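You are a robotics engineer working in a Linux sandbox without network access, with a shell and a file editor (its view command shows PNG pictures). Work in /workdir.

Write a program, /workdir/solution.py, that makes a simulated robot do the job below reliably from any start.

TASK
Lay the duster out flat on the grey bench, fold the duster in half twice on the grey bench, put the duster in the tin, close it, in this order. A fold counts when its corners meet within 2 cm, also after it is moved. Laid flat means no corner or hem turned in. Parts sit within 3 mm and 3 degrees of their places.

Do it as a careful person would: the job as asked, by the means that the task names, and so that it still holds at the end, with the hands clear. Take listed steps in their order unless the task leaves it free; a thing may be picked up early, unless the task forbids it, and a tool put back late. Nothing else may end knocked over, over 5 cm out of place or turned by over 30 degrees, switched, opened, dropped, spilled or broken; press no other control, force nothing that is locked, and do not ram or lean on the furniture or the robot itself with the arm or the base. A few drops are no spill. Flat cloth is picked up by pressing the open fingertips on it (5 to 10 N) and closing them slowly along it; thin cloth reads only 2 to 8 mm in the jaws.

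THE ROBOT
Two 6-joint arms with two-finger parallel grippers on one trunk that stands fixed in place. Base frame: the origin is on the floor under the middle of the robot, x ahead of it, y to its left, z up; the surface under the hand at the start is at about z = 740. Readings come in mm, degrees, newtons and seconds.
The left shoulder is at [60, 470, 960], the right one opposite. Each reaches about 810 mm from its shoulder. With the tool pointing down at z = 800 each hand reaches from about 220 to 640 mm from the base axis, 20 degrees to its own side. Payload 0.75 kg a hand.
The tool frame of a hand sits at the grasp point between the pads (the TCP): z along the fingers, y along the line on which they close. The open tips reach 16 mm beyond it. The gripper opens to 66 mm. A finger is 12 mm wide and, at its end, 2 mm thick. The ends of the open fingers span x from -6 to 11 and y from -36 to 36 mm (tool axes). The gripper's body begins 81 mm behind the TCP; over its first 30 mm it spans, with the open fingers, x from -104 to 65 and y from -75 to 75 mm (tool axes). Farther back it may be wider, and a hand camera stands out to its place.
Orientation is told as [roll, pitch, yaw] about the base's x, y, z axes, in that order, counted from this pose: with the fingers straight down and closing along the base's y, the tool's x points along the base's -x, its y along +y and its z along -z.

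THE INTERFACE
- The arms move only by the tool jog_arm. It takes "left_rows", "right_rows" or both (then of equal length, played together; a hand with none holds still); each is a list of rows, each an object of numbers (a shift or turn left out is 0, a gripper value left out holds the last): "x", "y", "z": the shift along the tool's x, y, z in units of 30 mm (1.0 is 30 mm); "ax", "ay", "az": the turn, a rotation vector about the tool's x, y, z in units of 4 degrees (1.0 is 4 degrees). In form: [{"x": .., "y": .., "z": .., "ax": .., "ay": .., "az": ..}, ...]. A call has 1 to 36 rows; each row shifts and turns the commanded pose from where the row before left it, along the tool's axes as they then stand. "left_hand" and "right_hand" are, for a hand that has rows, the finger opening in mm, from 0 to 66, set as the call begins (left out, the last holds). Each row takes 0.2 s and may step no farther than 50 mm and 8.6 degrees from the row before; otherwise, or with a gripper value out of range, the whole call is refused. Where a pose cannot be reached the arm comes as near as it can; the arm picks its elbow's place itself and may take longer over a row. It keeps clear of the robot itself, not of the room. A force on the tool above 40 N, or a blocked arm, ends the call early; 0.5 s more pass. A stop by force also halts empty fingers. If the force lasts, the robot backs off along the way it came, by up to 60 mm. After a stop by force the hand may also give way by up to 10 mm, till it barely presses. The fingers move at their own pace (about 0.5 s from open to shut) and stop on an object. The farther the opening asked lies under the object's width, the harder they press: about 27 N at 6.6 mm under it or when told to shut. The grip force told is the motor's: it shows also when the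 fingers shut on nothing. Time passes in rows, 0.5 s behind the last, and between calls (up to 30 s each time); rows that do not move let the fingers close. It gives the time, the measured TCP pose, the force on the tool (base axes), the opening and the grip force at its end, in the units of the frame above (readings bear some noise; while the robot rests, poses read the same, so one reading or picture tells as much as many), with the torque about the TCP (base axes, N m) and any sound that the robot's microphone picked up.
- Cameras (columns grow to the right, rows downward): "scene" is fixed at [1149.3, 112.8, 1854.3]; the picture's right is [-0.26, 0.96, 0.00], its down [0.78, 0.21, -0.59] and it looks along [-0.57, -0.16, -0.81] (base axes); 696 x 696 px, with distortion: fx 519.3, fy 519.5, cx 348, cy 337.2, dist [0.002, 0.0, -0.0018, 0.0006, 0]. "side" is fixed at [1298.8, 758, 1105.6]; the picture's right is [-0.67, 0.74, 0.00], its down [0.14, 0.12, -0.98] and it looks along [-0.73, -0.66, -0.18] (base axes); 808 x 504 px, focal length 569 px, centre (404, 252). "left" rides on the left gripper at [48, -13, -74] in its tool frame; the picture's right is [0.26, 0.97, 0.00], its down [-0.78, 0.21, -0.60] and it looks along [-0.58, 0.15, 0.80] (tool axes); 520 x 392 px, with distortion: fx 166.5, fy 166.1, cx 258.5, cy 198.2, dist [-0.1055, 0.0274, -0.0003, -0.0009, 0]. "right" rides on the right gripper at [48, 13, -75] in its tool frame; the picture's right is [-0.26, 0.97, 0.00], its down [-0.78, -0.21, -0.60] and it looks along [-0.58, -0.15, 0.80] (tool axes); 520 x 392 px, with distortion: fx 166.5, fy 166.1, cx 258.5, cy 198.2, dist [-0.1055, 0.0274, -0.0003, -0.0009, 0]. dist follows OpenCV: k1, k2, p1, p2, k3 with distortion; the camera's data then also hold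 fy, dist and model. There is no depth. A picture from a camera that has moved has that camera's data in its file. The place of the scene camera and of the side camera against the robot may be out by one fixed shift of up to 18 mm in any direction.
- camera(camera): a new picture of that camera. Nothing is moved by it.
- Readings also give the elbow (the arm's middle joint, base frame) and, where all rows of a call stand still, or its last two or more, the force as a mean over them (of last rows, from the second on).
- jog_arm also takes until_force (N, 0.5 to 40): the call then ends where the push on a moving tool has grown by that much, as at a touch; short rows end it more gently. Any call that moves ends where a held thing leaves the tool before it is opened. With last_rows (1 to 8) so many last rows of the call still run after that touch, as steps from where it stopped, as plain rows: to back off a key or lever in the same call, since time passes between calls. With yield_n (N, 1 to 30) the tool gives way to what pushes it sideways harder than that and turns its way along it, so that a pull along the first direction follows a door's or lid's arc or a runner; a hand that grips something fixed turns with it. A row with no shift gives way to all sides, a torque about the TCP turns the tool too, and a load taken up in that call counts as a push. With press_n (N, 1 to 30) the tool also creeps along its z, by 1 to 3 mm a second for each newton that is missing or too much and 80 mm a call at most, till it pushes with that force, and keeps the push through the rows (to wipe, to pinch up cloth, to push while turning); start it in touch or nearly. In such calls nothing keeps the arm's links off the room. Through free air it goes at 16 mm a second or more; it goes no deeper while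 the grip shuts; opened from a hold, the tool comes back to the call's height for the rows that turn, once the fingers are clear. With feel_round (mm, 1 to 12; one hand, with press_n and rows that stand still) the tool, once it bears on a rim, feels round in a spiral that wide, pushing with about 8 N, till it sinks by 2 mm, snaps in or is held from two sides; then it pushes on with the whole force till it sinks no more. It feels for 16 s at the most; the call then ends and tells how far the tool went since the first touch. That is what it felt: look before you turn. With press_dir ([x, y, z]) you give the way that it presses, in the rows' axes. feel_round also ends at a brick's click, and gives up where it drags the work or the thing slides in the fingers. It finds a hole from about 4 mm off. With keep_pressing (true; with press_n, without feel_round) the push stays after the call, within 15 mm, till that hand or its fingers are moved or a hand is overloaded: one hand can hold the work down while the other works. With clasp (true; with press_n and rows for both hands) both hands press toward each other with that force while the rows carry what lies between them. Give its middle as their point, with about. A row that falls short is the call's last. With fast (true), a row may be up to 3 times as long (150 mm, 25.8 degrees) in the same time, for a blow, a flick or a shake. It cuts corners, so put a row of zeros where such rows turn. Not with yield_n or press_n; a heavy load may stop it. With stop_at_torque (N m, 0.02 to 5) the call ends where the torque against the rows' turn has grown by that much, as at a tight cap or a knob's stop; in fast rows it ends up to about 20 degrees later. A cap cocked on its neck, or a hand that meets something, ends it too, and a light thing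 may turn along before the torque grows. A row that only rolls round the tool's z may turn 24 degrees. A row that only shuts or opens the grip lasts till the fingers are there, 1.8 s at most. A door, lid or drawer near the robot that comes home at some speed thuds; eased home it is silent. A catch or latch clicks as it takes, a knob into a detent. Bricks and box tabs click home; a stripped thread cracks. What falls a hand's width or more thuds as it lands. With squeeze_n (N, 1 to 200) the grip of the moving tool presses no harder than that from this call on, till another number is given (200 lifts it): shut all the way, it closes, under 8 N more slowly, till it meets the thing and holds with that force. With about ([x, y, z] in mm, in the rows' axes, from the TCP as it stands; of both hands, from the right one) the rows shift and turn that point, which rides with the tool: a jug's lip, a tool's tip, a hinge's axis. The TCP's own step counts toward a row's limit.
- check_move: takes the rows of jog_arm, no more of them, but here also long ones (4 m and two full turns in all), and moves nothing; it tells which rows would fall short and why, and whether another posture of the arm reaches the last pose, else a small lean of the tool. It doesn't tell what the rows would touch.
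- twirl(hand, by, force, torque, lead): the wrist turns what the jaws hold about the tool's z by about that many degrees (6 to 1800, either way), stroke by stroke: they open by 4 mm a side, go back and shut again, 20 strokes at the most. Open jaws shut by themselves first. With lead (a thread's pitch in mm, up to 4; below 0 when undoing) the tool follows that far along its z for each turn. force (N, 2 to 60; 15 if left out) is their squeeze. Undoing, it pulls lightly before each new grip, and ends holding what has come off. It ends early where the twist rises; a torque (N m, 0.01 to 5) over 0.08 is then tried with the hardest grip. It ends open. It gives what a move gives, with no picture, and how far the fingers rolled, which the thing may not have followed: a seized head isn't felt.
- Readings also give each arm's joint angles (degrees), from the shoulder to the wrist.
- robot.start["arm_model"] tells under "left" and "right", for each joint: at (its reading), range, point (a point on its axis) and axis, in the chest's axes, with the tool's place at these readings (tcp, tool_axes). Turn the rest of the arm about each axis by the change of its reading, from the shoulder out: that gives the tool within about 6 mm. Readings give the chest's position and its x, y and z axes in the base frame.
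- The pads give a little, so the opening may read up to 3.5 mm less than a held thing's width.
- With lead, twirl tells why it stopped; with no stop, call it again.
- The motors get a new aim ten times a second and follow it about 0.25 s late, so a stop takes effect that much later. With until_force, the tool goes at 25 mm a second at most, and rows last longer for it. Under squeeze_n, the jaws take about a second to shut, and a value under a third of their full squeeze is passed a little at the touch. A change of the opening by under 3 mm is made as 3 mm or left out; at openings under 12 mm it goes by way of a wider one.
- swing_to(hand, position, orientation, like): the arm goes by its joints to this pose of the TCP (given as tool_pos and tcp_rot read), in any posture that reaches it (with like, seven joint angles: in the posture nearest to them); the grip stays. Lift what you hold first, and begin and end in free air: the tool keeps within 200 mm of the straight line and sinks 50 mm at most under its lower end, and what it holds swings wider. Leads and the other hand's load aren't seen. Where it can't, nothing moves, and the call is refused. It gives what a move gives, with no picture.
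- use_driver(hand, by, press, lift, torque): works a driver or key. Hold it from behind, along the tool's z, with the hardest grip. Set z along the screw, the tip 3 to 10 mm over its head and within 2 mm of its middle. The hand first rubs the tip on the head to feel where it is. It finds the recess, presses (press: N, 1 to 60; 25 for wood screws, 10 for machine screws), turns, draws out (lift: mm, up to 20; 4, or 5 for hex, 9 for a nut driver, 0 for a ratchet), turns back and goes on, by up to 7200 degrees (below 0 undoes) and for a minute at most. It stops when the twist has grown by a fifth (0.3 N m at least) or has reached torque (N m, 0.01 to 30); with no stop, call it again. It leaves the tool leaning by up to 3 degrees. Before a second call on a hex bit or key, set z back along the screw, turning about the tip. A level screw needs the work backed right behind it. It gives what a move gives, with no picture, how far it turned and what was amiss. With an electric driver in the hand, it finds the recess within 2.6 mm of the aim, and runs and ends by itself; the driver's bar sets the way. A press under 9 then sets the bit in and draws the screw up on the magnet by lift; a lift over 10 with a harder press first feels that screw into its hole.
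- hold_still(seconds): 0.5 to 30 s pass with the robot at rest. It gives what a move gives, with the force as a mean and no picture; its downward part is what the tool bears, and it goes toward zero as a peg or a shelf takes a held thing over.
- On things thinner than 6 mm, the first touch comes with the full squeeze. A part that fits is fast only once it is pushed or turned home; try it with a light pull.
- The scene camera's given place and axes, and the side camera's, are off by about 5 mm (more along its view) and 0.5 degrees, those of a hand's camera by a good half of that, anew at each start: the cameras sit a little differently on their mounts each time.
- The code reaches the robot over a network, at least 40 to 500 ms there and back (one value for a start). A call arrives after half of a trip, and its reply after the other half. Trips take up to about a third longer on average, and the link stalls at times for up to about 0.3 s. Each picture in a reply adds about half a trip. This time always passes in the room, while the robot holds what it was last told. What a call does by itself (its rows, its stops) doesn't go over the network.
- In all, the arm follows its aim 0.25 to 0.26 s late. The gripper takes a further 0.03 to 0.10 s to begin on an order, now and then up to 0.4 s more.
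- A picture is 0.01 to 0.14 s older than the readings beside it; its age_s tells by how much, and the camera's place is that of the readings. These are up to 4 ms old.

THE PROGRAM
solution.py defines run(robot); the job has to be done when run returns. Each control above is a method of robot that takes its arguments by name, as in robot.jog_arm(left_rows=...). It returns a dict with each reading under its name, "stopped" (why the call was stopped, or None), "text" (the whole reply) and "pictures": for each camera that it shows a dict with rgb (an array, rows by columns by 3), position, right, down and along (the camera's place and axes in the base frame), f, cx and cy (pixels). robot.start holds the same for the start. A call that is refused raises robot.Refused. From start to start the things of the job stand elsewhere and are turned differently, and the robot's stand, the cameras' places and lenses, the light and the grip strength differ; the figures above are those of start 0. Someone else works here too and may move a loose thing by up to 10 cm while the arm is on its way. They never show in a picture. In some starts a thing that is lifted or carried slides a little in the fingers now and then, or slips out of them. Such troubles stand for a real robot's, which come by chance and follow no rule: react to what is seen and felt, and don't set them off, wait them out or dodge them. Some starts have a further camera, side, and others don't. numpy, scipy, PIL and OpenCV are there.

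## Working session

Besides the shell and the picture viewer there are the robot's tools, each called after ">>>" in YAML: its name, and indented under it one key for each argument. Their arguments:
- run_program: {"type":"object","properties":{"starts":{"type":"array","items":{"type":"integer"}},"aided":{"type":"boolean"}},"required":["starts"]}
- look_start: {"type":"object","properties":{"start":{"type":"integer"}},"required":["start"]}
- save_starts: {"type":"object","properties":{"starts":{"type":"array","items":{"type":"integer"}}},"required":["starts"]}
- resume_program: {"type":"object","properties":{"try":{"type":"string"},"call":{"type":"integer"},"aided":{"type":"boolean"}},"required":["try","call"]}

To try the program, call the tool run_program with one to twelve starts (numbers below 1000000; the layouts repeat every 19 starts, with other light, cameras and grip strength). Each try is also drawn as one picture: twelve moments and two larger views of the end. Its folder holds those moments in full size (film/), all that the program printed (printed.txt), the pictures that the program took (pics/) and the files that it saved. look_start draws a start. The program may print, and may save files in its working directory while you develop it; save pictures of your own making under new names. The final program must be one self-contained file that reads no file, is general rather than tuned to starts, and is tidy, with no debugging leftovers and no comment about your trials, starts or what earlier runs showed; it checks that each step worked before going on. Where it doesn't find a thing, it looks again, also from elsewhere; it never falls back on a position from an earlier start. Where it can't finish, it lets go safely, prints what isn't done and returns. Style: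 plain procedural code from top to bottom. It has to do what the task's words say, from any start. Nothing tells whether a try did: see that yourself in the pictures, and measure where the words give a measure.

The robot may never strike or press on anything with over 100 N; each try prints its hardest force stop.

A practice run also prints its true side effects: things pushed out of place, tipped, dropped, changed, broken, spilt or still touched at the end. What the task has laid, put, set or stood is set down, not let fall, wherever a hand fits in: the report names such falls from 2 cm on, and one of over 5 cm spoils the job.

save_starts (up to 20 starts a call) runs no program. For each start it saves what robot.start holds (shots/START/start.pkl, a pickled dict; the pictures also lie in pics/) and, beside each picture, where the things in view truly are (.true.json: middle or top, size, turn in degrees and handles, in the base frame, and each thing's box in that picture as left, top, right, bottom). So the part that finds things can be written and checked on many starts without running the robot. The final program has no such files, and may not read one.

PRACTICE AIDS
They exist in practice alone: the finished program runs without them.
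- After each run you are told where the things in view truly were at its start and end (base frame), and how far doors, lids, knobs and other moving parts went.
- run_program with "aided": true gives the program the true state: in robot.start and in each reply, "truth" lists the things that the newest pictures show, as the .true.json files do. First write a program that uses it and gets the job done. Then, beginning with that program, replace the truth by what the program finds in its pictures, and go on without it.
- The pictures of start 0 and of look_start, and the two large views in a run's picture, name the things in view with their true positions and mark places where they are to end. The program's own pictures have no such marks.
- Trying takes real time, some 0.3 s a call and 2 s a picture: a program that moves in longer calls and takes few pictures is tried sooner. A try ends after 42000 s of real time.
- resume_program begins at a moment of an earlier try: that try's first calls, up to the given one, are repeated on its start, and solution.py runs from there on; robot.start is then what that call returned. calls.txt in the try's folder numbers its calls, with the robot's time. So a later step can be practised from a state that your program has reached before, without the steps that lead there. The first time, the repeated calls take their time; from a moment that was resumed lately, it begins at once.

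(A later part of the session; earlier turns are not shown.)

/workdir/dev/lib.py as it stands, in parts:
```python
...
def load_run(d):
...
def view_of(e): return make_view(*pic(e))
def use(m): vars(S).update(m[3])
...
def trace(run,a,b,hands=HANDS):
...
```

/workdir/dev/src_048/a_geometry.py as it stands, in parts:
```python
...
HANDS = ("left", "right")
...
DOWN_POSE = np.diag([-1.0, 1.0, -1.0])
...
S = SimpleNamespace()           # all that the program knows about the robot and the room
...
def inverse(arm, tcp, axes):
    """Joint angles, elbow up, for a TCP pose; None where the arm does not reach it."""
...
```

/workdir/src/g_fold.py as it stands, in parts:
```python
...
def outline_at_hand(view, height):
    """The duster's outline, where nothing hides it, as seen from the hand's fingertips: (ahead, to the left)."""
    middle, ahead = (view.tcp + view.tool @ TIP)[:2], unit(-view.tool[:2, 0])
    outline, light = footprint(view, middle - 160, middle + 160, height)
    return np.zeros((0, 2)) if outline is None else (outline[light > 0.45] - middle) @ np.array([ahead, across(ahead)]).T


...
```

```bash
cd /workdir; cat src/c_motion.py; cat dev/build.sh dev/t41.py dev/f3.py
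```

```text
# ---------------------------------------------------------------- moving the arms

SAG = np.array([0.0, 0.27, 0.2, 0.6, 0.0, -0.35])       # a joint's reading less its command, without friction
STICK = np.array([0.25, 0.5, 0.42, 0.17, 0.17, 0.25])   # how far a joint trails its command


def take(reply):
    """Stores the readings of a reply."""
    S.reply = reply
    for hand in HANDS:
        arm = S.arm[hand]
        axes = Rotation.from_euler("xyz", reply[hand + "_tcp_rot"], degrees=True).as_matrix() @ DOWN_POSE
        q = inverse(arm, np.array(reply[hand + "_tool_pos"], float), axes)
        arm.q = np.array(reply[hand + "_joint angles"], float)[JOINTS] if q is None else q
        arm.gap, arm.squeeze = reply[hand + "_finger_gap"], reply[hand + "_grip_force"]
        arm.force = np.array(reply.get(hand + "_mean force") or reply[hand + "_wrist_force"], float)
        arm.moment = np.array(reply[hand + "_moment"], float)
    return reply


def pose_of(hand):
    return pose_at(hand, S.arm[hand].q)


def rows_between(a, b, step, spin):
    return max(1, math.ceil(norm(b[0] - a[0]) / step), math.ceil(norm(turn_between(a[1], b[1])) / spin))


def row_from(a, b):
    shift, spin = a[1].T @ (b[0] - a[0]) / 30, a[1].T @ turn_between(a[1], b[1]) / 4
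    return dict(zip(("x", "y", "z", "ax", "ay", "az"), map(float, np.r_[shift, spin])))


def joint_leg(hand, q, goal, count):
    """Joint readings along the straight line to a pose or, where that leaves the reach, by the joints."""
    end, start = joints_for(hand, goal, 0.0), pose_at(hand, q)
    if end is None:
        raise OutOfReach(f"the {hand} hand cannot reach {np.round(goal[0])}")
    leg = [joints_for(hand, between(start, goal, i / count), 0.0) for i in range(1, count)] + [end]
    if any(point is None for point in leg):
        return [q + (end - q) * (i + 1) / count for i in range(count)]
    return leg


def plan_rows(tracks, pace):
    """Rows that take the arms along their joint readings, each joint led by as much as it trails."""
    rows = {hand: [] for hand in tracks}
    for points in zip(*tracks.values()):
        steps = {}
        for hand, q in zip(tracks, points):
            arm = S.arm[hand]
            last = forward(arm, arm.planned - SAG + STICK * arm.lead)
            arm.planned, arm.lead = q, np.clip(arm.lead + (q - arm.planned) / 0.08, -1, 1)
            steps[hand] = last, forward(arm, q - SAG + STICK * arm.lead)
        count = max(rows_between(*step, pace * 48.0, pace * 8.3) for step in steps.values())
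        for hand, step in steps.items():
            rows[hand] += [row_from(between(*step, i / count), between(*step, (i + 1) / count)) for i in range(count)]
    return rows


def aim_of(hand):
    return pose_at(hand, S.arm[hand].planned)


def move(paths, step=30.0, grips=None, touching=False, **options):
    """Moves hands together through their lists of poses, step mm to a row. Gives why it was stopped, or None.
    Unless a hand is touching something, its next move starts from where it has got to."""
    paths = {hand: [aim_of(hand)] + (path if isinstance(path, list) else [path]) for hand, path in paths.items()}
    tracks, pace = {hand: [S.arm[hand].planned] for hand in paths}, 3.0 if options.get("fast") else 1.0
    for k in range(1, max(map(len, paths.values()))):
        legs = {hand: (path[min(k, len(path)) - 1], path[min(k, len(path) - 1)]) for hand, path in paths.items()}
        count = max(rows_between(*leg, step, pace * 6.5) for leg in legs.values())
        for hand, leg in legs.items():
            tracks[hand] += joint_leg(hand, tracks[hand][-1], leg[1], count)
    rows = plan_rows({hand: track[1:] for hand, track in tracks.items()}, pace)
    options.update({hand + "_hand": float(gap) for hand, gap in (grips or {}).items()})
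    stopped = None
    for first in range(0, max(map(len, rows.values())), 36):
        if not stopped:
            part = {hand + "_rows": rows[hand][first:first + 36] for hand in rows}
            stopped = take(S.robot.jog_arm(**part, **options))["stopped"]
    for hand in paths:
        if stopped or not touching:
            S.arm[hand].planned = S.arm[hand].q
    return stopped


def still(hands, count=1, grips=None, **options):
    """Rows that do not move: for the fingers, for pressing and for a steady force reading."""
    options.update({hand + "_hand": float(gap) for hand, gap in (grips or {}).items()})
    return take(S.robot.jog_arm(**{hand + "_rows": [{}] * count for hand in hands}, **options))


def settle(goals, within=1.5, tries=3):
    """Corrects what the soft joints leave over."""
    for _ in range(tries):
        off = {hand: goal for hand, goal in goals.items() if norm(pose_of(hand)[0] - goal[0]) > within}
        if not off:
            break
        move(off)


def look(camera):
    return make_view(camera, S.robot.camera(camera=camera)["pictures"][camera])


def within_reach(hand, pose):
    """The pose or, if the arm does not reach it, the nearest one on the way to the parking place."""
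    for share in np.arange(0.0, 1.0, 0.04):
        if joints_for(hand, between(pose, parked(hand), share), 2.0) is not None:
            return between(pose, parked(hand), share)
    return parked(hand)


def raised(hand, by):
    return within_reach(hand, shifted(aim_of(hand), by * UP))


def begin(robot):
    S.robot, S.scene_error, S.chance = robot, np.zeros(6), np.random.default_rng(0)
    S.arm = {hand: load_arm(hand, robot.start) for hand in HANDS}
    take(robot.start)
    for arm in S.arm.values():
        arm.planned, arm.lead = arm.q, np.zeros(6)


def parked(hand):
    return above((300.0, 330.0 * SIDE[hand]), 260.0), grip_axes(-30.0 * SIDE[hand])


def park(hands=HANDS):
    """Takes the hands up and out of the scene camera's view of the work."""
    away = [hand for hand in hands if norm(aim_of(hand)[0] - parked(hand)[0]) > 25]
    if away:
        move({hand: [raised(hand, max(0.0, BENCH_Z + 100 - aim_of(hand)[0][2])), parked(hand)] for hand in away}, 40.0)


def survey():
    """Pictures in which to seek a thing: from the scene camera, then with the hands parked, then from the hands."""
    yield look("scene")
    park()
    yield look("scene")
    for y, yaw in ((330.0, 0.0), (170.0, 0.0), (400.0, 60.0)):
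        move({hand: (above((350.0, SIDE[hand] * y), 260.0), grip_axes(SIDE[hand] * yaw)) for hand in HANDS}, 40.0)
        yield from map(look, HANDS)
    park()


def notice(name, view, lift=0.0):
    """Seeks the lid or the tin in a picture and takes note of its place. Tells whether it was found."""
    found = find_lid(view, LID_TOP + lift) if name == "lid" else find_tin(view)
    if found is not None:
        S.things[name] = fit_thing(name, found, view, lift)[0]
    return found is not None


def locate(name, lift=0.0):
    if not any(notice(name, view, lift) for view in survey()):
        raise Trouble(f"the {name} is not to be seen")


def see_closely(hand, name, lift=0.0):
    """Refines the thing's place with the hand's camera. Gives how much higher than told its four corners are,
    or None if it is not where it was thought to be."""
    thing, agree, heights = fit_thing(name, S.things[name], look(hand), lift, loose=True)
    note("closely", hand, name, thing - S.things[name], agree, heights, quiet=agree >= 22)
    if agree < 22 or norm((thing - S.things[name])[:2]) > 20 or abs(heights).max() > 14:
        return None
    S.things[name] = thing
    return heights


def calibrate():
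    """Looks at the lid, the tin and the bench from several postures and fits the arms and cameras to them.
    Tells whether the pictures agree with the result."""
    views = [look("scene")] + [make_view(hand, S.robot.start["pictures"][hand]) for hand in HANDS]
    S.things = {"bench": find_bench(views[0])}
    locate("lid")
    locate("tin")
    for dx, dy, height, yaw, lean in ((0, 0, 195, 0, 0), (0, -60, 145, 85, 0), (20, -40, 145, 0, 25), (0, 40, 125, -90, 0),
                                      (-20, 60, 145, -130, 0), (-60, -120, 145, -30, 10)):
        goals = {}
        for hand, name in zip(HANDS, ("lid", "tin")):
            x, y = np.clip(S.things[name][0], 280.0, 470.0) + dx, max(SIDE[hand] * S.things[name][1], 260.0) + dy
            goals[hand] = within_reach(hand, (above((x, SIDE[hand] * y), height), grip_axes(SIDE[hand] * yaw, lean)))
        move({hand: [goal, goal] for hand, goal in goals.items()}, 38.0, {hand: OPEN for hand in HANDS})
        views += [look(hand) for hand in HANDS]
    agree = adjust(views)
    note("calibrated", *[f"{share:.2f}/{count}" for share, count in agree.values()])
    return all(share > 0.6 for share, _ in agree.values())
#!/bin/bash
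cd /workdir; cat src/*.py dev/hooks.py "$@" > solution.py; python3 -m py_compile solution.py && rm -rf __pycache__ && echo BUILD OK
exec(open('/workdir/dev/lib.py').read())
np.set_printoptions(precision=1, suppress=True, linewidth=220)
def sp(T):
    C=np.array(T['duster']['own_corners']); D=np.linalg.norm(C[:,None]-C[None],axis=2); return np.sort(D[np.triu_indices(4,1)]).round().astype(int)
for run in sys.argv[1:]:
  for d in sorted(glob.glob(f'/workdir/runs/{run}*'),key=lambda d:int(d.split('start')[-1])):
    try: log=pickle.load(open(d+'/log.pkl','rb'))
    except Exception: continue
    T=None
    for e in log:
        if e[0]=='mark' and 'duster' in e[4]: T=e[4]
        if e[0]=='note' and e[2][0]=='packet':
            C=np.array(T['duster']['own_corners'])
            print(d.split('/')[-1], e[1], 'tin ' if C[0,1]<-100 else 'bench', *e[2][1:], sp(T), 'top',T['duster']['top_z']-740, (C-C.mean(0)).round().astype(int).tolist())
import pickle,glob,re,sys
for r in sys.argv[1:]:
  for d in sorted(glob.glob(f'/workdir/runs/{r}*'),key=lambda d:int(d.split('start')[-1])):
    try: log=pickle.load(open(d+'/log.pkl','rb'))
    except Exception: continue
    print('==',d[-11:]); on=False; line=''
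    for e in log:
        if e[0]=='mark' and e[2]=='flat':
            if line: print(line)
            on=True; line=f' FLAT@{e[1]}'
        if e[0]=='call' and on and 'force on the tool' in (e[4].get('stopped') or ''): line+=' FORCE'
        if e[0]!='say' or not on: continue
        t=re.sub(r'\[ +','[',re.sub(' +',' ',e[2].split('] ',1)[1]))
        if t.startswith(('pair','smooth','lid','drag')): on=False; continue
        if t.startswith('SEE'): m=re.search(r'SEE (\[.*?\]) stray (\d+)(.*?(\[.*\]))?',t); line+=f'\n   {e[1]} see {m[1]} s{m[2]} {m[4]}'
        elif t.startswith('depth'): line+=' d'+t[6:]
        elif t.startswith('shot'):
            m=re.search(r'shot (\w+).*gap ([\d.]+) grip ([\d.]+).*?(\[.*\])',t)
            if m and m[1]!='slid': sp=m[4].strip('[]').split(); line+=f' {m[1][0]}:{m[2]}/{float(m[3]):.0f}({sp[1]},{sp[2]}-{sp[5]})'
        elif t.startswith(('uneven','packet','taken')) or t.startswith('pinch') and '0.0' in t: line+=' '+t
    print(line)
```

```bash
cd /workdir; cat dev/strip.py; cat dev/lib.py; python3 - <<'E'
exec(open('/workdir/dev/lib.py').read())
for run,a,b in (('051_start47',296,312),('051_start44',536,552)):
    log=pickle.load(open(f'/workdir/runs/{run}/log.pkl','rb'))
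    for e in log:
        if a<=e[1]<=b:
            if e[0]=='call':
                r=e[4]; D=[t for t in r.get('truth') or [] if t['name']=='duster']
                print(e[1],e[2],e[3].get('camera',''),np.round(r['left_tool_pos']),r['left_finger_gap'], (np.array(D[0]['own_corners'])-[0,0,740]).round().astype(int).tolist() if D else '')
            elif e[0]=='note': print('   ',e[2])
E
ls runs/051_start47/pics | head -80 | tr '\n' ' '
```

```text
# usage: strip.py cols run first last  -> all pictures taken, cropped round the duster
exec(open('/workdir/dev/lib.py').read())
cols=int(sys.argv[1]); L=[]; W=1400//cols
for spec in sys.argv[2:]:
    run,a,b=spec.split(':')[:3]; only=spec.split(':')[3:]; log=load_run(run); use([e for e in log if e[0]=='mark'][0])
    for e in log:
        if e[0]=='call' and e[2]=='camera' and int(a)<=e[1]<=int(b) and (not only or e[3]['camera'] in only):
            c,p=pic(e); rgb=p['rgb']; m=is_purple(cv2.blur(rgb,(3,3)).astype(np.float32)/180); m=cv2.morphologyEx(m.astype(np.uint8),cv2.MORPH_OPEN,np.ones((3,3)))
            n,lab,stt,cen=cv2.connectedComponentsWithStats(m)
            if c in HANDS or n<2: crop=rgb[40:,30:-30]
            else:
                k=1+stt[1:,4].argmax(); x,y=stt[k,0]+stt[k,2]//2,stt[k,1]+stt[k,3]//2; r=int(max(55,stt[k,2]*0.62,stt[k,3]*0.8)); crop=rgb[max(0,y-r*3//4):y+r*3//4,max(0,x-r):x+r]
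            L.append(label(cv2.resize(crop,(W,W*3//4),interpolation=cv2.INTER_CUBIC),f'{run[-7:]} {e[1]} {c}'))
sheet(L,cols)
import glob, pickle, json, sys, time
from PIL import Image
for f in sorted(glob.glob('/workdir/src/*.py')): exec(compile(open(f).read(), f, 'exec'))
np.set_printoptions(precision=1, suppress=True, linewidth=200)
def load_start(st):
    s = pickle.load(open(f'/workdir/shots/{st}/start.pkl', 'rb'))
    S.arm = {h: load_arm(h, s) for h in HANDS}; S.scene_error = np.zeros(6)
    T = {t['name']: t for t in json.load(open(f'/workdir/shots/{st}/pics/000_scene.true.json'))['things']}
    return s, {'bench': np.r_[T['grey bench']['top'][:2], 0.], 'lid': np.r_[T['blue lid']['centre'][:2], T['blue lid']['yaw']], 'tin': np.r_[T['tin']['centre'][:2], T['tin']['yaw']]}
def diff(a, b): return None if a is None else np.r_[a[:2]-b[:2], wrap(a[2]-b[2], 90)]
def u8(im): return (np.clip(im*190, 0, 255)).astype(np.uint8)
def sheet(L, cols, name='m'):
    h = max(i.shape[0] for i in L); w = max(i.shape[1] for i in L); out = np.zeros((h*math.ceil(len(L)/cols), w*cols, 3), np.uint8)
    for k, i in enumerate(L): out[k//cols*h:k//cols*h+i.shape[0], k%cols*w:k%cols*w+i.shape[1]] = i
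    Image.fromarray(out).save(f'/workdir/pics/{name}.png')
def load_run(d):
    d = f'/workdir/runs/{d}'; log = pickle.load(open(d + '/log.pkl', 'rb'))
    files = sorted(f for f in glob.glob(d + '/pics/*.png') if not f.split('/')[-1].startswith('000_'))
    k = len(files) - sum(len(e[4]['pictures']) for e in log if e[0] == 'call')
    for e in log:
        if e[0] == 'call':
            for c, p in e[4]['pictures'].items():
                p['file'] = files[k] if 0 <= k < len(files) else None; k += 1
    return log
def pic(e):
    c, p = next(iter(e[4]['pictures'].items())); return c, dict(p, rgb=np.array(Image.open(p['file']).convert('RGB')))
def view_of(e): return make_view(*pic(e))
def use(m): vars(S).update(m[3])
def label(im, t, y=14):
    im = np.ascontiguousarray(im); cv2.putText(im, t, (3, y), 0, 0.45, (255, 0, 0), 1); return im
def P(x,h):
    ax=Rotation.from_euler("xyz",x[4][h+"_tcp_rot"],degrees=True).as_matrix()@DOWN_POSE
    return pose_at(h,inverse(S.arm[h],np.array(x[4][h+'_tool_pos']),ax))
def trace(run,a,b,hands=HANDS):
    log=load_run(run); use([e for e in log if e[0]=='mark'][0])
    for e in log:
        if e[0]=='call' and a<=e[1]<=b:
            if e[2]=='camera':
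                d=[t for t in e[4].get('truth') or [] if t['name']=='duster']
                print(e[1],'cam',e[3]['camera'],np.array(d[0]['own_corners']).astype(int).tolist() if d else '')
            else:
                print(e[1],f"{e[4]['time']:.0f}s",*[f"{h[0]} {P(e,h)[0]-[0,0,740]} yaw{heading(-P(e,h)[1][:,0]):.0f} z{P(e,h)[1][:2,2]*57} F{e[4][h+'_wrist_force'][2]:.0f} g{e[4][h+'_finger_gap']}" for h in hands], e[4]['stopped'] or '', [l for l in e[4]['text'].split('\n') if ':' not in l or 'row' in l] or '')
000_left.json 000_left.png 000_right.json 000_right.png 000_scene.json 000_scene.png 000_side.json 000_side.png 001_scene.json 001_scene.png 002_scene.json 002_scene.png 003_scene.json 003_scene.png 005_left.json 005_left.png 006_right.json 006_right.png 009_left.json 009_left.png 010_right.json 010_right.png 012_left.json 012_left.png 013_right.json 013_right.png 016_left.json 016_left.png 017_right.json 017_right.png 020_left.json 020_left.png 021_right.json 021_right.png 024_left.json 024_left.png 025_right.json 025_right.png 027_scene.json 027_scene.png 028_scene.json 028_scene.png 031_left.json 031_left.png 037_scene.json 037_scene.png 040_left.json 040_left.png 055_scene.json 055_scene.png 056_scene.json 056_scene.png 058_left.json 058_left.png 060_right.json 060_right.png 113_scene.json 113_scene.png 115_side.json 115_side.png 116_scene.json 116_scene.png 120_left.json 120_left.png 121_right.json 121_right.png 125_left.json 125_left.png 126_right.json 126_right.png 131_scene.json 131_scene.png 133_right.json 133_right.png 134_left.json 134_left.png 161_scene.json 161_scene.png 163_side.json 163_side.png Traceback (most recent call last):
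  File "<stdin>", line 8, in <module>
KeyError: 'left_tool_pos'
```

```bash
cd /workdir; python3 - <<'E'
exec(open('/workdir/dev/lib.py').read())
trace('051_start47',296,308,['left']); trace('051_start44',536,548,['left'])
E
python3 dev/strip.py 4 051_start47:296:309 051_start44:536:549
```

```text
296 cam left [[424, 128, 742], [429, -37, 743], [430, -37, 741], [425, 128, 741]]
297 440s l [291.5 201.6  84.9] yaw10 z[-4.3 27.4] F1 g4.2  
298 442s l [298.5 154.   37. ] yaw10 z[-5.8 35.6] F1 g4.2  
299 cam side [[351, 252, 743], [332, 220, 740], [352, 253, 741], [349, 255, 741]]
300 cam scene [[351, 252, 743], [332, 220, 740], [352, 253, 741], [349, 255, 741]]
301 445s l [301.  135.3  10.4] yaw10 z[-6.3 36.2] F3 g4.2  
302 cam side [[350, 239, 744], [335, 212, 740], [353, 241, 742], [349, 242, 742]]
303 447s l [296.9 147.   18.6] yaw10 z[-6.3 36.3] F-2 g44.1  
304 449s l [305.  104.3  88.2] yaw10 z[-4.9 26.5] F-1 g44.1  
305 452s l [301.8 332.5 263.6] yaw-30 z[-0.  -0.6] F1 g44.1  
306 cam scene [[350, 240, 744], [335, 213, 740], [352, 242, 742], [349, 243, 742]]
307 456s l [317.4 173.6 160.3] yaw9 z[-0.1  0.3] F-0 g66.1  
308 cam left [[350, 240, 744], [335, 213, 740], [352, 242, 742], [349, 243, 742]]
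536 cam left [[414, 133, 741], [427, -30, 745], [428, -32, 746], [413, 133, 746]]
537 889s l [292.3 199.4  85.3] yaw10 z[-4.3 26.7] F0 g4.2  
538 891s l [300.9 152.5  37.8] yaw10 z[-5.6 35. ] F1 g4.2  
539 cam side [[332, 259, 744], [317, 237, 740], [347, 237, 741], [332, 257, 749]]
540 cam scene [[332, 259, 744], [317, 237, 740], [347, 237, 741], [332, 257, 749]]
541 894s l [300.  135.4   9.8] yaw10 z[-6.6 36.1] F2 g4.2  
542 cam side [[327, 248, 759], [317, 236, 740], [344, 236, 741], [327, 245, 762]]
543 896s l [295.7 148.8  19.4] yaw10 z[-6.4 36.5] F-2 g44.2  
544 899s l [307.9 104.1  89.5] yaw10 z[-4.8 26.7] F-1 g44.2  
545 902s l [298.4 335.  260.3] yaw-29 z[ 0.2 -0.6] F1 g44.2  
546 cam scene [[328, 249, 759], [317, 236, 740], [344, 237, 741], [328, 245, 762]]
547 906s l [313.3 183.9 161.8] yaw9 z[-0.   0.2] F-1 g65.9  
548 cam left [[328, 249, 759], [317, 236, 740], [344, 237, 741], [328, 245, 762]]
```

View /workdir/pics/m.png

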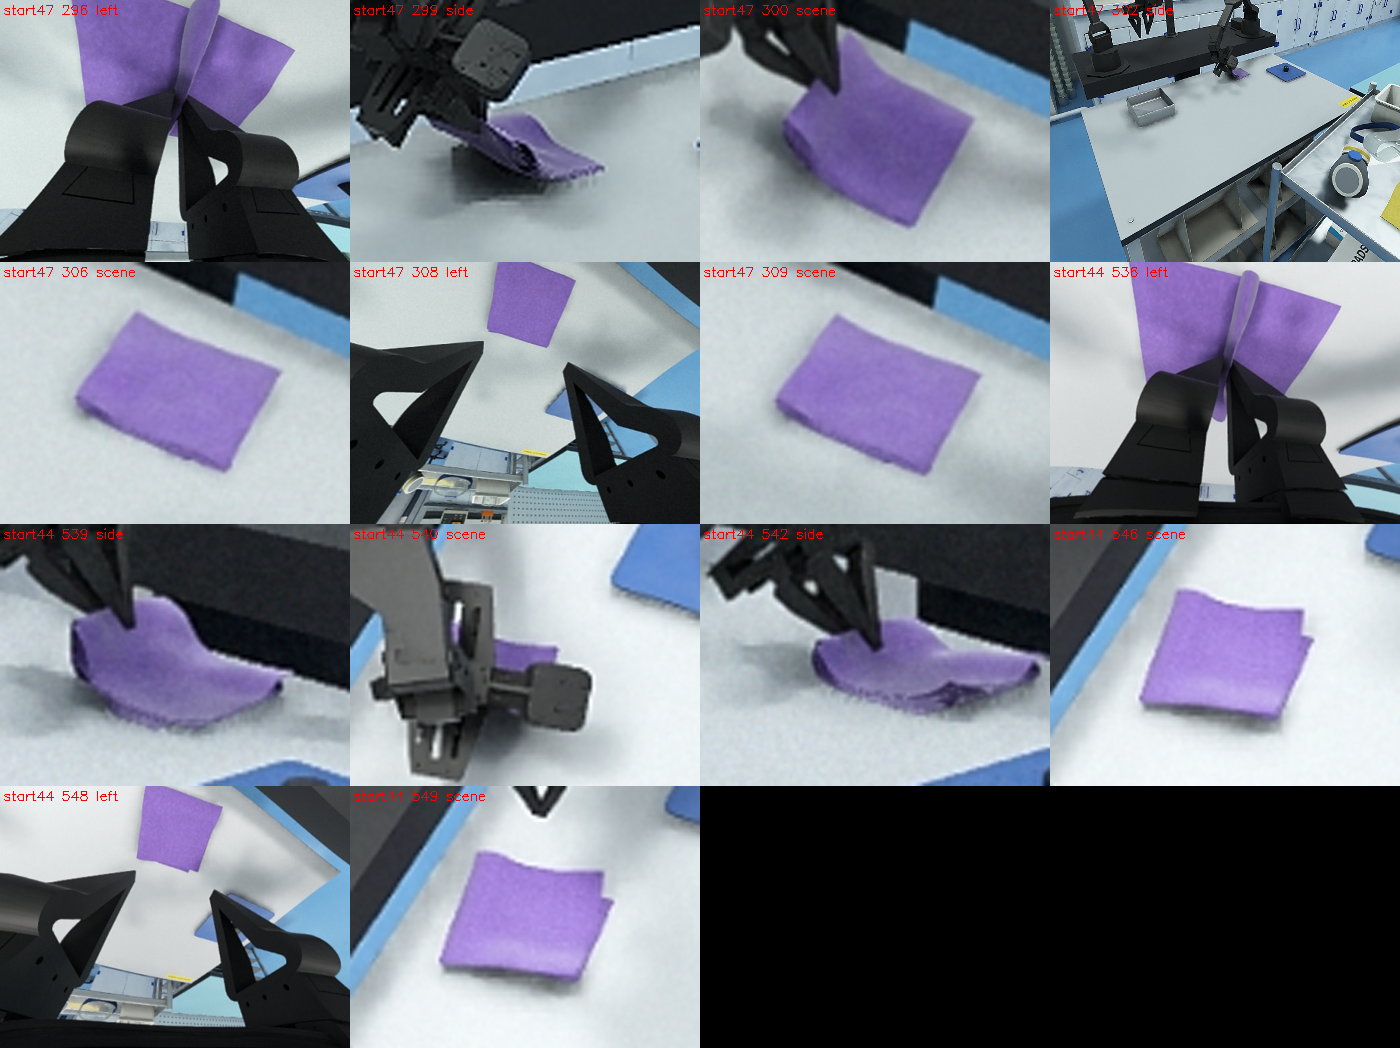

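```bash
cd /workdir; cat > dev/t54.py <<'E'
exec(open('/workdir/dev/lib.py').read())
def note(*a,**k): pass
for r in sys.argv[1:]:
  for d in sorted(glob.glob(f'/workdir/runs/{r}*')):
    run=d.split('/')[-1]; log=load_run(run)
    for i,e in enumerate(log):
        if e[0]=='mark': use(e)
        if e[0]=='note' and e[2][:2]==('shot','drawn'):
            c=[x for x in log[:i] if x[0]=='call' and x[2]=='camera' and x[3]['camera']=='left'][-1]
            if not hasattr(S,'arm'): use([m for m in log if m[0]=='mark'][0])
            for h in HANDS:
                j=[x for x in log[:i] if x[0]=='call' and x[2]=='jog_arm'][-1]
                ax=Rotation.from_euler("xyz",j[4][h+"_tcp_rot"],degrees=True).as_matrix()@DOWN_POSE
                S.arm[h].q=inverse(S.arm[h],np.array(j[4][h+'_tool_pos']),ax)
            v=view_of(c); L=outline_at_hand(v,3.0); out=[]
            for x0 in (30,60,90):
                m=abs(L[:,0]-x0)<12
                out.append([np.median(L[m&(s*L[:,1]>45),1]).round() if (m&(s*L[:,1]>45)).sum()>5 else np.nan for s in (1,-1)])
            out=np.array(out); print(run,e[1],'true',e[2][9],'top',e[2][-1],'gap',e[2][4],'width',out[:,0]-out[:,1],'off',out[:,0]+out[:,1], 'far',L[:,0].max().round())
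E
python3 dev/t54.py 051 052 053; grep -n "def tilted" -A6 src/*.py; grep -n "def footprint" -A32 src/d_cloth.py
```

```text
051_start43 533 true [ 13  25 193 193 218 218] top 55.0 gap 1.9 width [nan nan nan] off [nan nan nan] far 87.0
051_start43 606 true [ 21  23 164 173 187 196] top 57.0 gap 1.8 width [nan nan nan] off [nan nan nan] far 40.0
051_start44 517 true [  2   5 173 175 175 177] top 55.0 gap 2.2 width [nan nan nan] off [nan nan nan] far 70.0
051_start45 487 true [ 19  23 183 188 202 207] top 50.0 gap 1.9 width [nan nan nan] off [nan nan nan] far 76.0
051_start47 277 true [  2   2 168 168 169 169] top 56.0 gap 1.9 width [nan nan nan] off [nan nan nan] far 43.0
051_start48 509 true [ 10  11 231 238 242 249] top 56.0 gap 1.5 width [nan nan nan] off [nan nan nan] far 31.0
051_start49 383 true [  3   3 230 230 233 233] top 48.0 gap 1.6 width [nan nan nan] off [nan nan nan] far 107.0
051_start49 437 true [  3   3 165 166 168 168] top 53.0 gap 2.1 width [nan nan nan] off [nan nan nan] far 59.0
051_start50 170 true [  6   9 153 158 162 167] top 54.0 gap 2.2 width [nan nan nan] off [nan nan nan] far 66.0
051_start50 252 true [  4   6 145 147 149 152] top 54.0 gap 2.1 width [nan nan nan] off [nan nan nan] far 63.0
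051_start50 395 true [  3  11 205 207 215 217] top 51.0 gap 1.6 width [nan nan nan] off [nan nan nan] far 92.0
051_start50 525 true [  1  11 204 205 206 207] top 59.0 gap 1.6 width [nan nan nan] off [nan nan nan] far 66.0
051_start51 291 true [  4   5 229 229 233 233] top 48.0 gap 1.3 width [nan nan nan] off [nan nan nan] far 83.0
051_start51 355 true [  7  27 154 160 171 177] top 54.0 gap 1.9 width [nan nan nan] off [nan nan nan] far 52.0
051_start52 499 true [  5  14 203 204 216 218] top 49.0 gap 1.8 width [197.  nan  nan] off [-27.  nan  nan] far 70.0
051_start53 345 true [  3   5 161 162 165 166] top 50.0 gap 2.2 width [nan nan nan] off [nan nan nan] far 64.0
051_start54 152 true [  2   5 162 163 167 168] top 53.0 gap 2.1 width [nan nan nan] off [nan nan nan] far 48.0
052_start32 202 true [  1   8 180 181 186 187] top 52.0 gap 1.9 width [nan nan nan] off [nan nan nan] far 122.0
053_start32 200 true [  2   7 181 183 186 188] top 51.0 gap 2.5 width [nan nan nan] off [nan nan nan] far 113.0
src/a_geometry.py:100:def tilted(pose, way, angle):
src/a_geometry.py-101-    """The pose with the hand's body swung about the fingertips toward the heading way."""
src/a_geometry.py-102-    return turned(pose, np.r_[across(toward(way)), 0.0] * angle)
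src/a_geometry.py-103-
src/a_geometry.py-104-
src/a_geometry.py-105-def between(a, b, share):
src/a_geometry.py-106-    return a[0] + share * (b[0] - a[0]), turn(share * turn_between(a[1], b[1])) @ a[1]
18:def footprint(view, low, high, height=1.5, dimmest=0.0):
19-    """The duster's outline as points 1 mm apart, anticlockwise, and for each how bright it is just outside:
20-    about 1 on bare bench, less in the shadow of a raised fold, and dark where the robot hides the hem."""
21-    plan = plan_view(view, low, high, height, 1.0)
22-    mask = cv2.morphologyEx(cloth_mask(plan, dimmest).astype(np.uint8), cv2.MORPH_CLOSE, np.ones((7, 7)))
23-    mask = cv2.morphologyEx(mask, cv2.MORPH_OPEN, np.ones((3, 3)))
24-    contours = cv2.findContours(mask, cv2.RETR_EXTERNAL, cv2.CHAIN_APPROX_NONE)[0]
25-    if not contours or max(map(cv2.contourArea, contours)) < 400:
26-        return None, None
27-    points = gaussian_filter1d(low + max(contours, key=cv2.contourArea)[:, 0, ::-1], 1.0, axis=0, mode="wrap")
28-    run = np.r_[0, np.cumsum(np.linalg.norm(np.diff(points, axis=0), axis=1))]
29-    outline = np.stack([np.interp(np.arange(0, run[-1], 1.0), run, points[:, k]) for k in (0, 1)], -1)
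30-    outward = unit(np.roll(outline, 4, 0) - np.roll(outline, -4, 0))[:, ::-1] * [-1, 1]
31-    beside = np.array([outline + gap * outward - low for gap in (3.0, 6.0)])
32-    return outline, sample(plan.max(-1), beside[..., ::-1]).min(0)
33-
34-
35-def line_through(points):
36-    """Middle, direction (first to last) and scatter of a row of points."""
37-    middle = points.mean(0)
38-    direction = np.linalg.svd(points - middle, full_matrices=False)[2][0]
39-    direction = direction * np.sign(direction @ (points[-1] - points[0]))
40-    return middle, direction, float(np.std((points - middle) @ across(direction)))
41-
42-
43-def crossing(first, second):
44-    """Where two lines meet."""
45-    (p, u, _), (q, v, _) = first, second
46-    return p + u * ((q - p) @ across(v)) / (u @ across(v) + 1e-9)
47-
48-
49-def find_corners(outline, light, eye):
50-    """The outline's pointed places, best first. Merit is the log of the odds that one is a corner of the duster and
```

```bash
cd /workdir; sed -i "s/('shot','drawn')/('shot','slid')/; s/for x0 in (30,60,90)/for x0 in (-80,-50,-20,0)/" dev/t54.py; sed -i "s/if e\[0\]=='note' and e\[2\]\[:2\]==('shot','slid'):/if e[0]=='note' and e[2][:2]==('shot','slid') and [x for x in log[:i] if x[0]=='note' and x[2][0]=='shot'][-1][2][1]=='drawn':/" dev/t54.py; python3 dev/t54.py 051 052 053; python3 dev/f3.py 051 | grep -v '^ FLAT' | cut -c1-260
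```

```text
051_start43 538 true [ 10  24 196 197 220 221] top 45.0 gap 35.9 width [ nan 196. 201. 164.] off [nan -2.  1. 12.] far 15.0
051_start43 613 true [ 17  39 187 197 208 216] top 50.0 gap 35.8 width [ nan 160. 179. 189.] off [nan 16.  1.  1.] far 58.0
051_start44 522 true [  1   5 176 176 177 177] top 37.0 gap 36.2 width [ nan 168. 170. 173.] off [nan -6. -8. -9.] far 46.0
051_start45 494 true [ 20  25 199 213 213 226] top 41.0 gap 35.9 width [ nan 203. 205. 184.] off [nan  1. -3. 18.] far 36.0
051_start47 284 true [  2   2 168 169 169 170] top 43.0 gap 36.1 width [ nan 168. 165. 162.] off [nan  4. -1. -4.] far 51.0
051_start48 514 true [  7  11 233 240 244 251] top 36.0 gap 35.6 width [ nan 166. 209. 183.] off [ nan  48. -43. -75.] far 18.0
051_start49 390 true [  4   4 237 240 241 244] top 38.0 gap 35.6 width [ nan 211. 220. 187.] off [ nan  -9. -14. -45.] far 18.0
051_start49 442 true [  2   4 168 169 169 170] top 39.0 gap 36.1 width [ nan 166. 165. 165.] off [nan  0. -5. -5.] far 45.0
051_start50 175 true [  6   9 156 161 165 170] top 39.0 gap 36.2 width [ nan 162. 162. 162.] off [nan  4.  0.  0.] far 46.0
051_start50 257 true [  4   6 155 159 160 165] top 60.0 gap 36.2 width [ nan 165. 183. 158.] off [nan 31. 23. -2.] far 41.0
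051_start50 400 true [  8   9 216 222 224 230] top 36.0 gap 35.5 width [ nan  nan 180. 217.] off [ nan  nan -32.  43.] far 52.0
051_start50 532 true [  3  11 221 222 228 229] top 49.0 gap 35.5 width [ nan  nan 233. 209.] off [nan nan 77. 69.] far 51.0
051_start51 296 true [  6  11 233 237 239 243] top 42.0 gap 36.5 width [ nan 162. 209. 188.] off [ nan  32.   1. -28.] far 46.0
051_start51 362 true [  5  28 155 160 170 175] top 61.0 gap 35.8 width [ nan 154. 175. 167.] off [ nan  -4.  -5. -15.] far 65.0
051_start52 504 true [ 21  28 221 233 239 253] top 44.0 gap 35.6 width [ nan 177. 204. 226.] off [ nan -29. -18.  -6.] far 46.0
051_start53 351 true [  3   5 164 164 167 167] top 43.0 gap 36.0 width [ nan 174. 166. 161.] off [nan  8.  6.  3.] far 44.0
051_start54 157 true [  2   5 162 163 167 168] top 41.0 gap 36.1 width [ nan 171. 169. 165.] off [nan -1. -3. -3.] far 57.0
== 051_start43
   491 see [131 243] s6 [6 9 244 244 248 248] d11.7 d4.0 d1.0 b:1.9/25(22,217-243) d:1.9/25(25,193-218) n:2.1/33(29,177-212) n:2.6/2(37,168-207)
   555 see [122 201] s10 [10 35 172 176 207 211]
   566 see [123 226] s18 [6 29 175 177 203 206] d5.1 d4.3 d2.8 b:1.7/25(24,184-214) d:1.8/25(23,164-196) n:2.0/33(64,170-210) n:2.3/31(69,157-209) uneven [-2.2 14.6] [112.9 217. ]
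   635 see [151 132] s37 [28 60 68 95 107 131] packet [138.7 185.1] 0.73
   643 see [143 133] s30 [28 60 68 95 107 131]
== 051_start44
   453 see [226 244] s21 [200 245 246 248 329 335]
   490 see [123 243] s11 [6 8 243 245 246 248] d7.2 d3.0 b:2.2/28(5,237-240) d:2.2/28(5,173-177) n:3.8/33(5,162-164) n:4.2/12(5,164-166) uneven [-0.7 5.1] [162.6 161.4]
   546 see [124 121] s10 [5 26 26 27 27 28] packet [127.4 127.5] 0.95 taken 2.6 [6 25 26 26 26 28]
   576 see [120 125] s3 [7 9 11 11 11 15] packet [126. 124.3] 0.96
== 051_start45
   159 see [137 248] s21 [10 26 232 241 248 256]
   455 see [120 247] s15 [4 9 239 242 248 251] d7.2 d1.0 b:1.7/22(24,220-238) d:1.9/22(23,183-207) n:2.5/28(36,177-219) n:2.7/1(36,175-209)
   509 see [134 201] s14 [12 39 175 183 207 213]
   520 see [136 216] s22 [9 39 167 174 201 207]
   526 see [136 216] s22 [9 39 167 174 201 207]
== 051_start46

== 051_start47
   247 see [119 242] s4 [1 2 246 246 247 247] d4.2 d1.0 b:1.9/29(3,236-237) d:1.9/30(2,168-169) n:3.4/33(4,162-164) n:4.2/10(2,165-165) uneven [3.7 1.4] [160.5 160.8]
   306 see [121 124] s11 [3 3 4 31 33 34] packet [123.7 124.7] 0.97 taken 3.0 [3 4 5 32 34 35]
   336 see [120 122] s10 [6 7 8 8 10 12] packet [122.7 125.3] 0.93
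== 051_start48
   486 see [119 248] s16 [9 14 238 244 246 252] dNone b:1.5/25(12,232-254) d:1.5/25(11,231-249) n:1.8/25(14,229-246) n:2.2/2(21,227-247)
   531 see [111 218] s34 [4 20 231 234 244 248]
   537 see [111 218] s34 [4 20 231 234 244 248]
   733 see [119 242] s10 [3 5 240 242 243 245] d5.0
== 051_start49
   361 see [119 245] s10 [4 4 245 246 247 248] d3.6 b:1.6/25(3,241-245) d:1.6/25(3,230-233) n:0.0/26(4,237-244) n:2.1/0(4,237-244)
   405 see [125 223] s30 [4 4 237 240 241 244]
   417 see [119 244] s5 [2 4 243 245 245 247] d2.4 b:2.1/32(4,233-237) d:2.1/32(3,165-168) n:4.2/33(2,163-164) n:4.4/12(2,163-166) uneven [4.7 10. ] [163.6 164.8]
   466 see [120 113] s5 [2 3 4 11 12 12] packet [124.6 124.6] 0.96 taken 2.6 [3 4 5 10 12 13]
   496 see [121 125] s3 [5 6 8 13 13 15] packet [127.7 124.9] 0.94
== 051_start50
   141 see [120 248] s9 [8 12 236 242 247 253] d4.8 d1.7 b:2.2/25(10,226-239) d:2.2/26(9,153-167) n:5.0/26(8,155-166) n:4.8/9(6,158-168) uneven [-5.6 -20.6] [159.1 165.6]
   193 see [121 167] s13 [5 5 159 163 164 168]
   205 see [124 225] s19 [5 5 190 194 195 199] d6.0 d4.5 d3.3 d0.4 b:2.1/22(6,203-211) d:2.1/22(6,145-152) n:2.2/26(4,148-155) n:3.0/1(6,150-158)
   272 see [132 166] s13 [4 7 149 153 156 160]
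   278 see [132 166] s13 [4 7 149 153 156 160]
   362 see [132 249] s17 [8 15 235 243 245 253] d9.9 d5.0 d3.5 b:1.6/20(10,236-248) d:1.6/20(11,205-217) n:1.9/26(13,217-226) n:2.4/1(12,219-225)
   415 see [122 208] s34 [8 12 219 220 224 225]
   427 see [121 226] s17 [3 14 234 235 236 236] dNone b:0.0/8(13,226-230) pinch [0.0, 8.4]
   453 see [115 211] s17 [4 13 226 227 228 230]
   465 see [122 228] s11 [2 14 240 240 241 242] dNone b:0.0/10(14,231-232) pinch [0.0, 10.0]
   490 see [120 211] s16 [2 14 231 232 232 232]
   502 see [133 225] s18 [1 15 240 240 242 242] dNone b:1.6/22(15,223-225) d:1.6/22(11,204-207) n:1.8/26(10,219-227) n:2.2/2(11,219-230)
   552 see [136 198] s41 [5 11 219 224 225 229]
== 051_start51
   272 see [120 247] s6 [4 6 243 244 248 249] d2.0 b:1.6/28(5,241-246) d:1.3/28(5,229-233) n:1.9/33(55,212-236) n:2.2/2(38,226-241) uneven [64.6 -71.1] [98.2 355.9]
   314 see [124 228] s27 [10 39 236 240 245 248]
   326 see [125 245] s9 [7 34 231 237 249 255] d8.4 d0.5 b:1.9/30(25,229-243) d:1.9/30(27,154-177) n:2.6/33(29,153-172) n:2.6/33(28,159-181) uneven [-13.6 16.3] [106.6 238.8]
   380 see [123 164] s11 [7 30 156 163 173 179]
   392 see [133 216] s30 [7 33 155 162 180 187]
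   398 see [132 215] s29 [7 33 155 162 180 187]
== 051_start52
   478 see [118 248] s6 [4 8 240 244 247 251] d2.0 b:1.8/27(14,215-232) d:1.8/27(14,203-218) n:1.4/33(36,227-240) n:1.4/0(40,228-245)
   519 see [142 231] s43 [16 45 228 236 242 252]
   530 see [142 230] s43 [16 45 228 236 242 252]
   536 see [142 231] s43 [16 45 228 236 242 252]
== 051_start53
   253 see [205 238] s13 [190 197 244 248 307 319]
   307 see [120 244] s12 [3 9 243 245 249 251] d5.0 d1.4 b:2.2/22(7,230-236) d:2.2/22(5,161-166) n:4.1/29(7,160-161) n:4.3/11(13,162-168) uneven [16.1 -14.9] [149.9 180.7]
   369 see [123 163] s21 [2 13 163 163 168 168]
   381 see [123 197] s20 [2 13 186 187 193 194]
   387 see [123 197] s20 [2 13 186 187 193 194]
   528 see [137 251] s21 [24 57 222 245 246 269]
   534 see [137 251] s21 [24 57 222 245 246 269]
   546 see [136 249] s14 [24 58 222 245 246 269] d4.1 d7.1 d5.3 d3.6
   587 see [130 252] s24 [39 63 207 242 244 275]
   598 see [134 258] s19 [37 63 206 242 242 275]
   604 see [134 258] s19 [37 63 206 242 242 275]
== 051_start54
   129 see [121 243] s2 [3 5 241 244 246 249] d0.8 b:2.1/28(5,225-231) d:2.1/28(5,162-168) n:3.9/33(3,158-163) n:4.4/9(3,162-166) uneven [1.5 -1.7] [161.7 170.4]
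   179 see [122 121] s5 [3 3 6 6 7 7] packet [123. 125.] 0.97 taken 2.9 [4 5 6 6 7 7]
   209 see [120 124] s4 [1 2 2 5 5 5] packet [121.9 126.5] 0.97
```

```bash
cd /workdir; python3 - <<'E'
exec(open('/workdir/dev/lib.py').read())
trace('051_start47',318,337,['right']); trace('051_start44',558,577,['right'])
E
```

```text
318 471s r [304.5 112.2  34.6] yaw7 z[-6.3 47.8] F-3 g66.1  
319 472s r [307.6 114.9  35.1] yaw7 z[-5.3 48.2] F2 g66.1  
320 474s r [308.3 116.4  26.7] yaw7 z[-5.4 48.4] F7 g65.7  
321 477s r [308.7 157.6  26.7] yaw6 z[-5.1 48.2] F5 g66.1  
322 479s r [303.3 161.2  26.5] yaw6 z[-5.3 48.3] F2 g3.0  
323 cam side [[353, 237, 743], [337, 209, 740], [356, 238, 742], [351, 240, 743]]
324 482s r [303.  161.4  26.1] yaw6 z[-5.3 48.3] F2 g3.0  
325 485s r [311.6  83.  126.5] yaw6 z[-3.8 32.3] F-2 g3.0  
326 491s r [ 372.9 -340.5  161.2] yaw-0 z[ 0.1 11.3] F-1 g3.0  
327 cam right [[408, -325, 796], [385, -364, 798], [407, -337, 788], [400, -331, 784]]
328 496s r [ 372.8 -372.4   46.4] yaw0 z[-0.4 33.1] F2 g3.0  
329 cam side [[410, -290, 768], [409, -288, 745], [410, -288, 761], [404, -288, 768]]
330 cam scene [[410, -290, 768], [409, -288, 745], [410, -288, 761], [404, -288, 768]]
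331 498s r [ 372.5 -391.2   29. ] yaw-0 z[ 0.1 32.7] F1 g3.0  
332 cam side [[411, -291, 759], [409, -293, 745], [411, -288, 750], [405, -288, 759]]
333 500s r [ 372.1 -390.2   30.8] yaw1 z[-0.4 32.8] F1 g43.7  
334 503s r [ 369.4 -417.6  107.8] yaw0 z[-0.4 26.6] F-2 g44.1  
335 505s r [ 394.9 -371.   160. ] yaw-0 z[ 0.5 -0.2] F-2 g66.1  
336 cam right [[412, -295, 754], [409, -294, 745], [411, -290, 750], [406, -290, 756]]
337 508s r [ 301.5 -330.8  261.3] yaw30 z[ 0.4 -0. ] F-3 g66.1  
558 923s r [300.1 112.   34. ] yaw9 z[-7.4 47.5] F-1 g65.6  
559 924s r [300.8 115.2  36.4] yaw9 z[-7.2 48. ] F3 g65.6  
560 927s r [301.8 117.5  26.3] yaw9 z[-7.3 48.1] F6 g65.3  
561 930s r [303.7 157.3  26.1] yaw8 z[-6.6 48.1] F4 g65.6  
562 932s r [294.9 161.3  24.3] yaw8 z[-7.1 48. ] F3 g2.6  
563 cam side [[329, 247, 760], [319, 236, 740], [345, 234, 741], [331, 242, 762]]
564 935s r [294.8 161.4  24. ] yaw8 z[-7.1 48. ] F2 g2.6  
565 938s r [308.3  82.6 126.4] yaw9 z[-4.9 32.4] F-3 g2.6  
566 945s r [ 472.1 -369.7  158.1] yaw-27 z[ 4.5 10.3] F-1 g2.6  
567 cam right [[530, -386, 810], [517, -388, 812], [531, -400, 820], [537, -380, 819]]
568 950s r [ 460.3 -397.7   46.1] yaw-27 z[14.6 29.3] F2 g2.6  
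569 cam side [[551, -356, 746], [542, -353, 745], [548, -367, 745], [549, -358, 751]]
570 cam scene [[551, -356, 746], [542, -353, 745], [548, -367, 745], [549, -358, 751]]
571 953s r [ 452.5 -414.2   28.5] yaw-27 z[14.8 29.2] F2 g2.6  
572 cam side [[548, -362, 746], [539, -359, 745], [545, -372, 745], [545, -365, 752]]
573 955s r [ 454.1 -413.2   31.4] yaw-27 z[14.8 29.5] F-0 g44.2  
574 958s r [ 440.6 -439.9  107.6] yaw-27 z[11.8 23.5] F-2 g44.5  
575 960s r [ 481.7 -404.5  160.9] yaw-28 z[ 0.3 -0.3] F-0 g65.9  
576 cam right [[547, -363, 746], [538, -361, 745], [545, -374, 745], [545, -366, 752]]
577 964s r [ 301.7 -332.5  262.2] yaw30 z[0.4 0. ] F1 g65.9  
```

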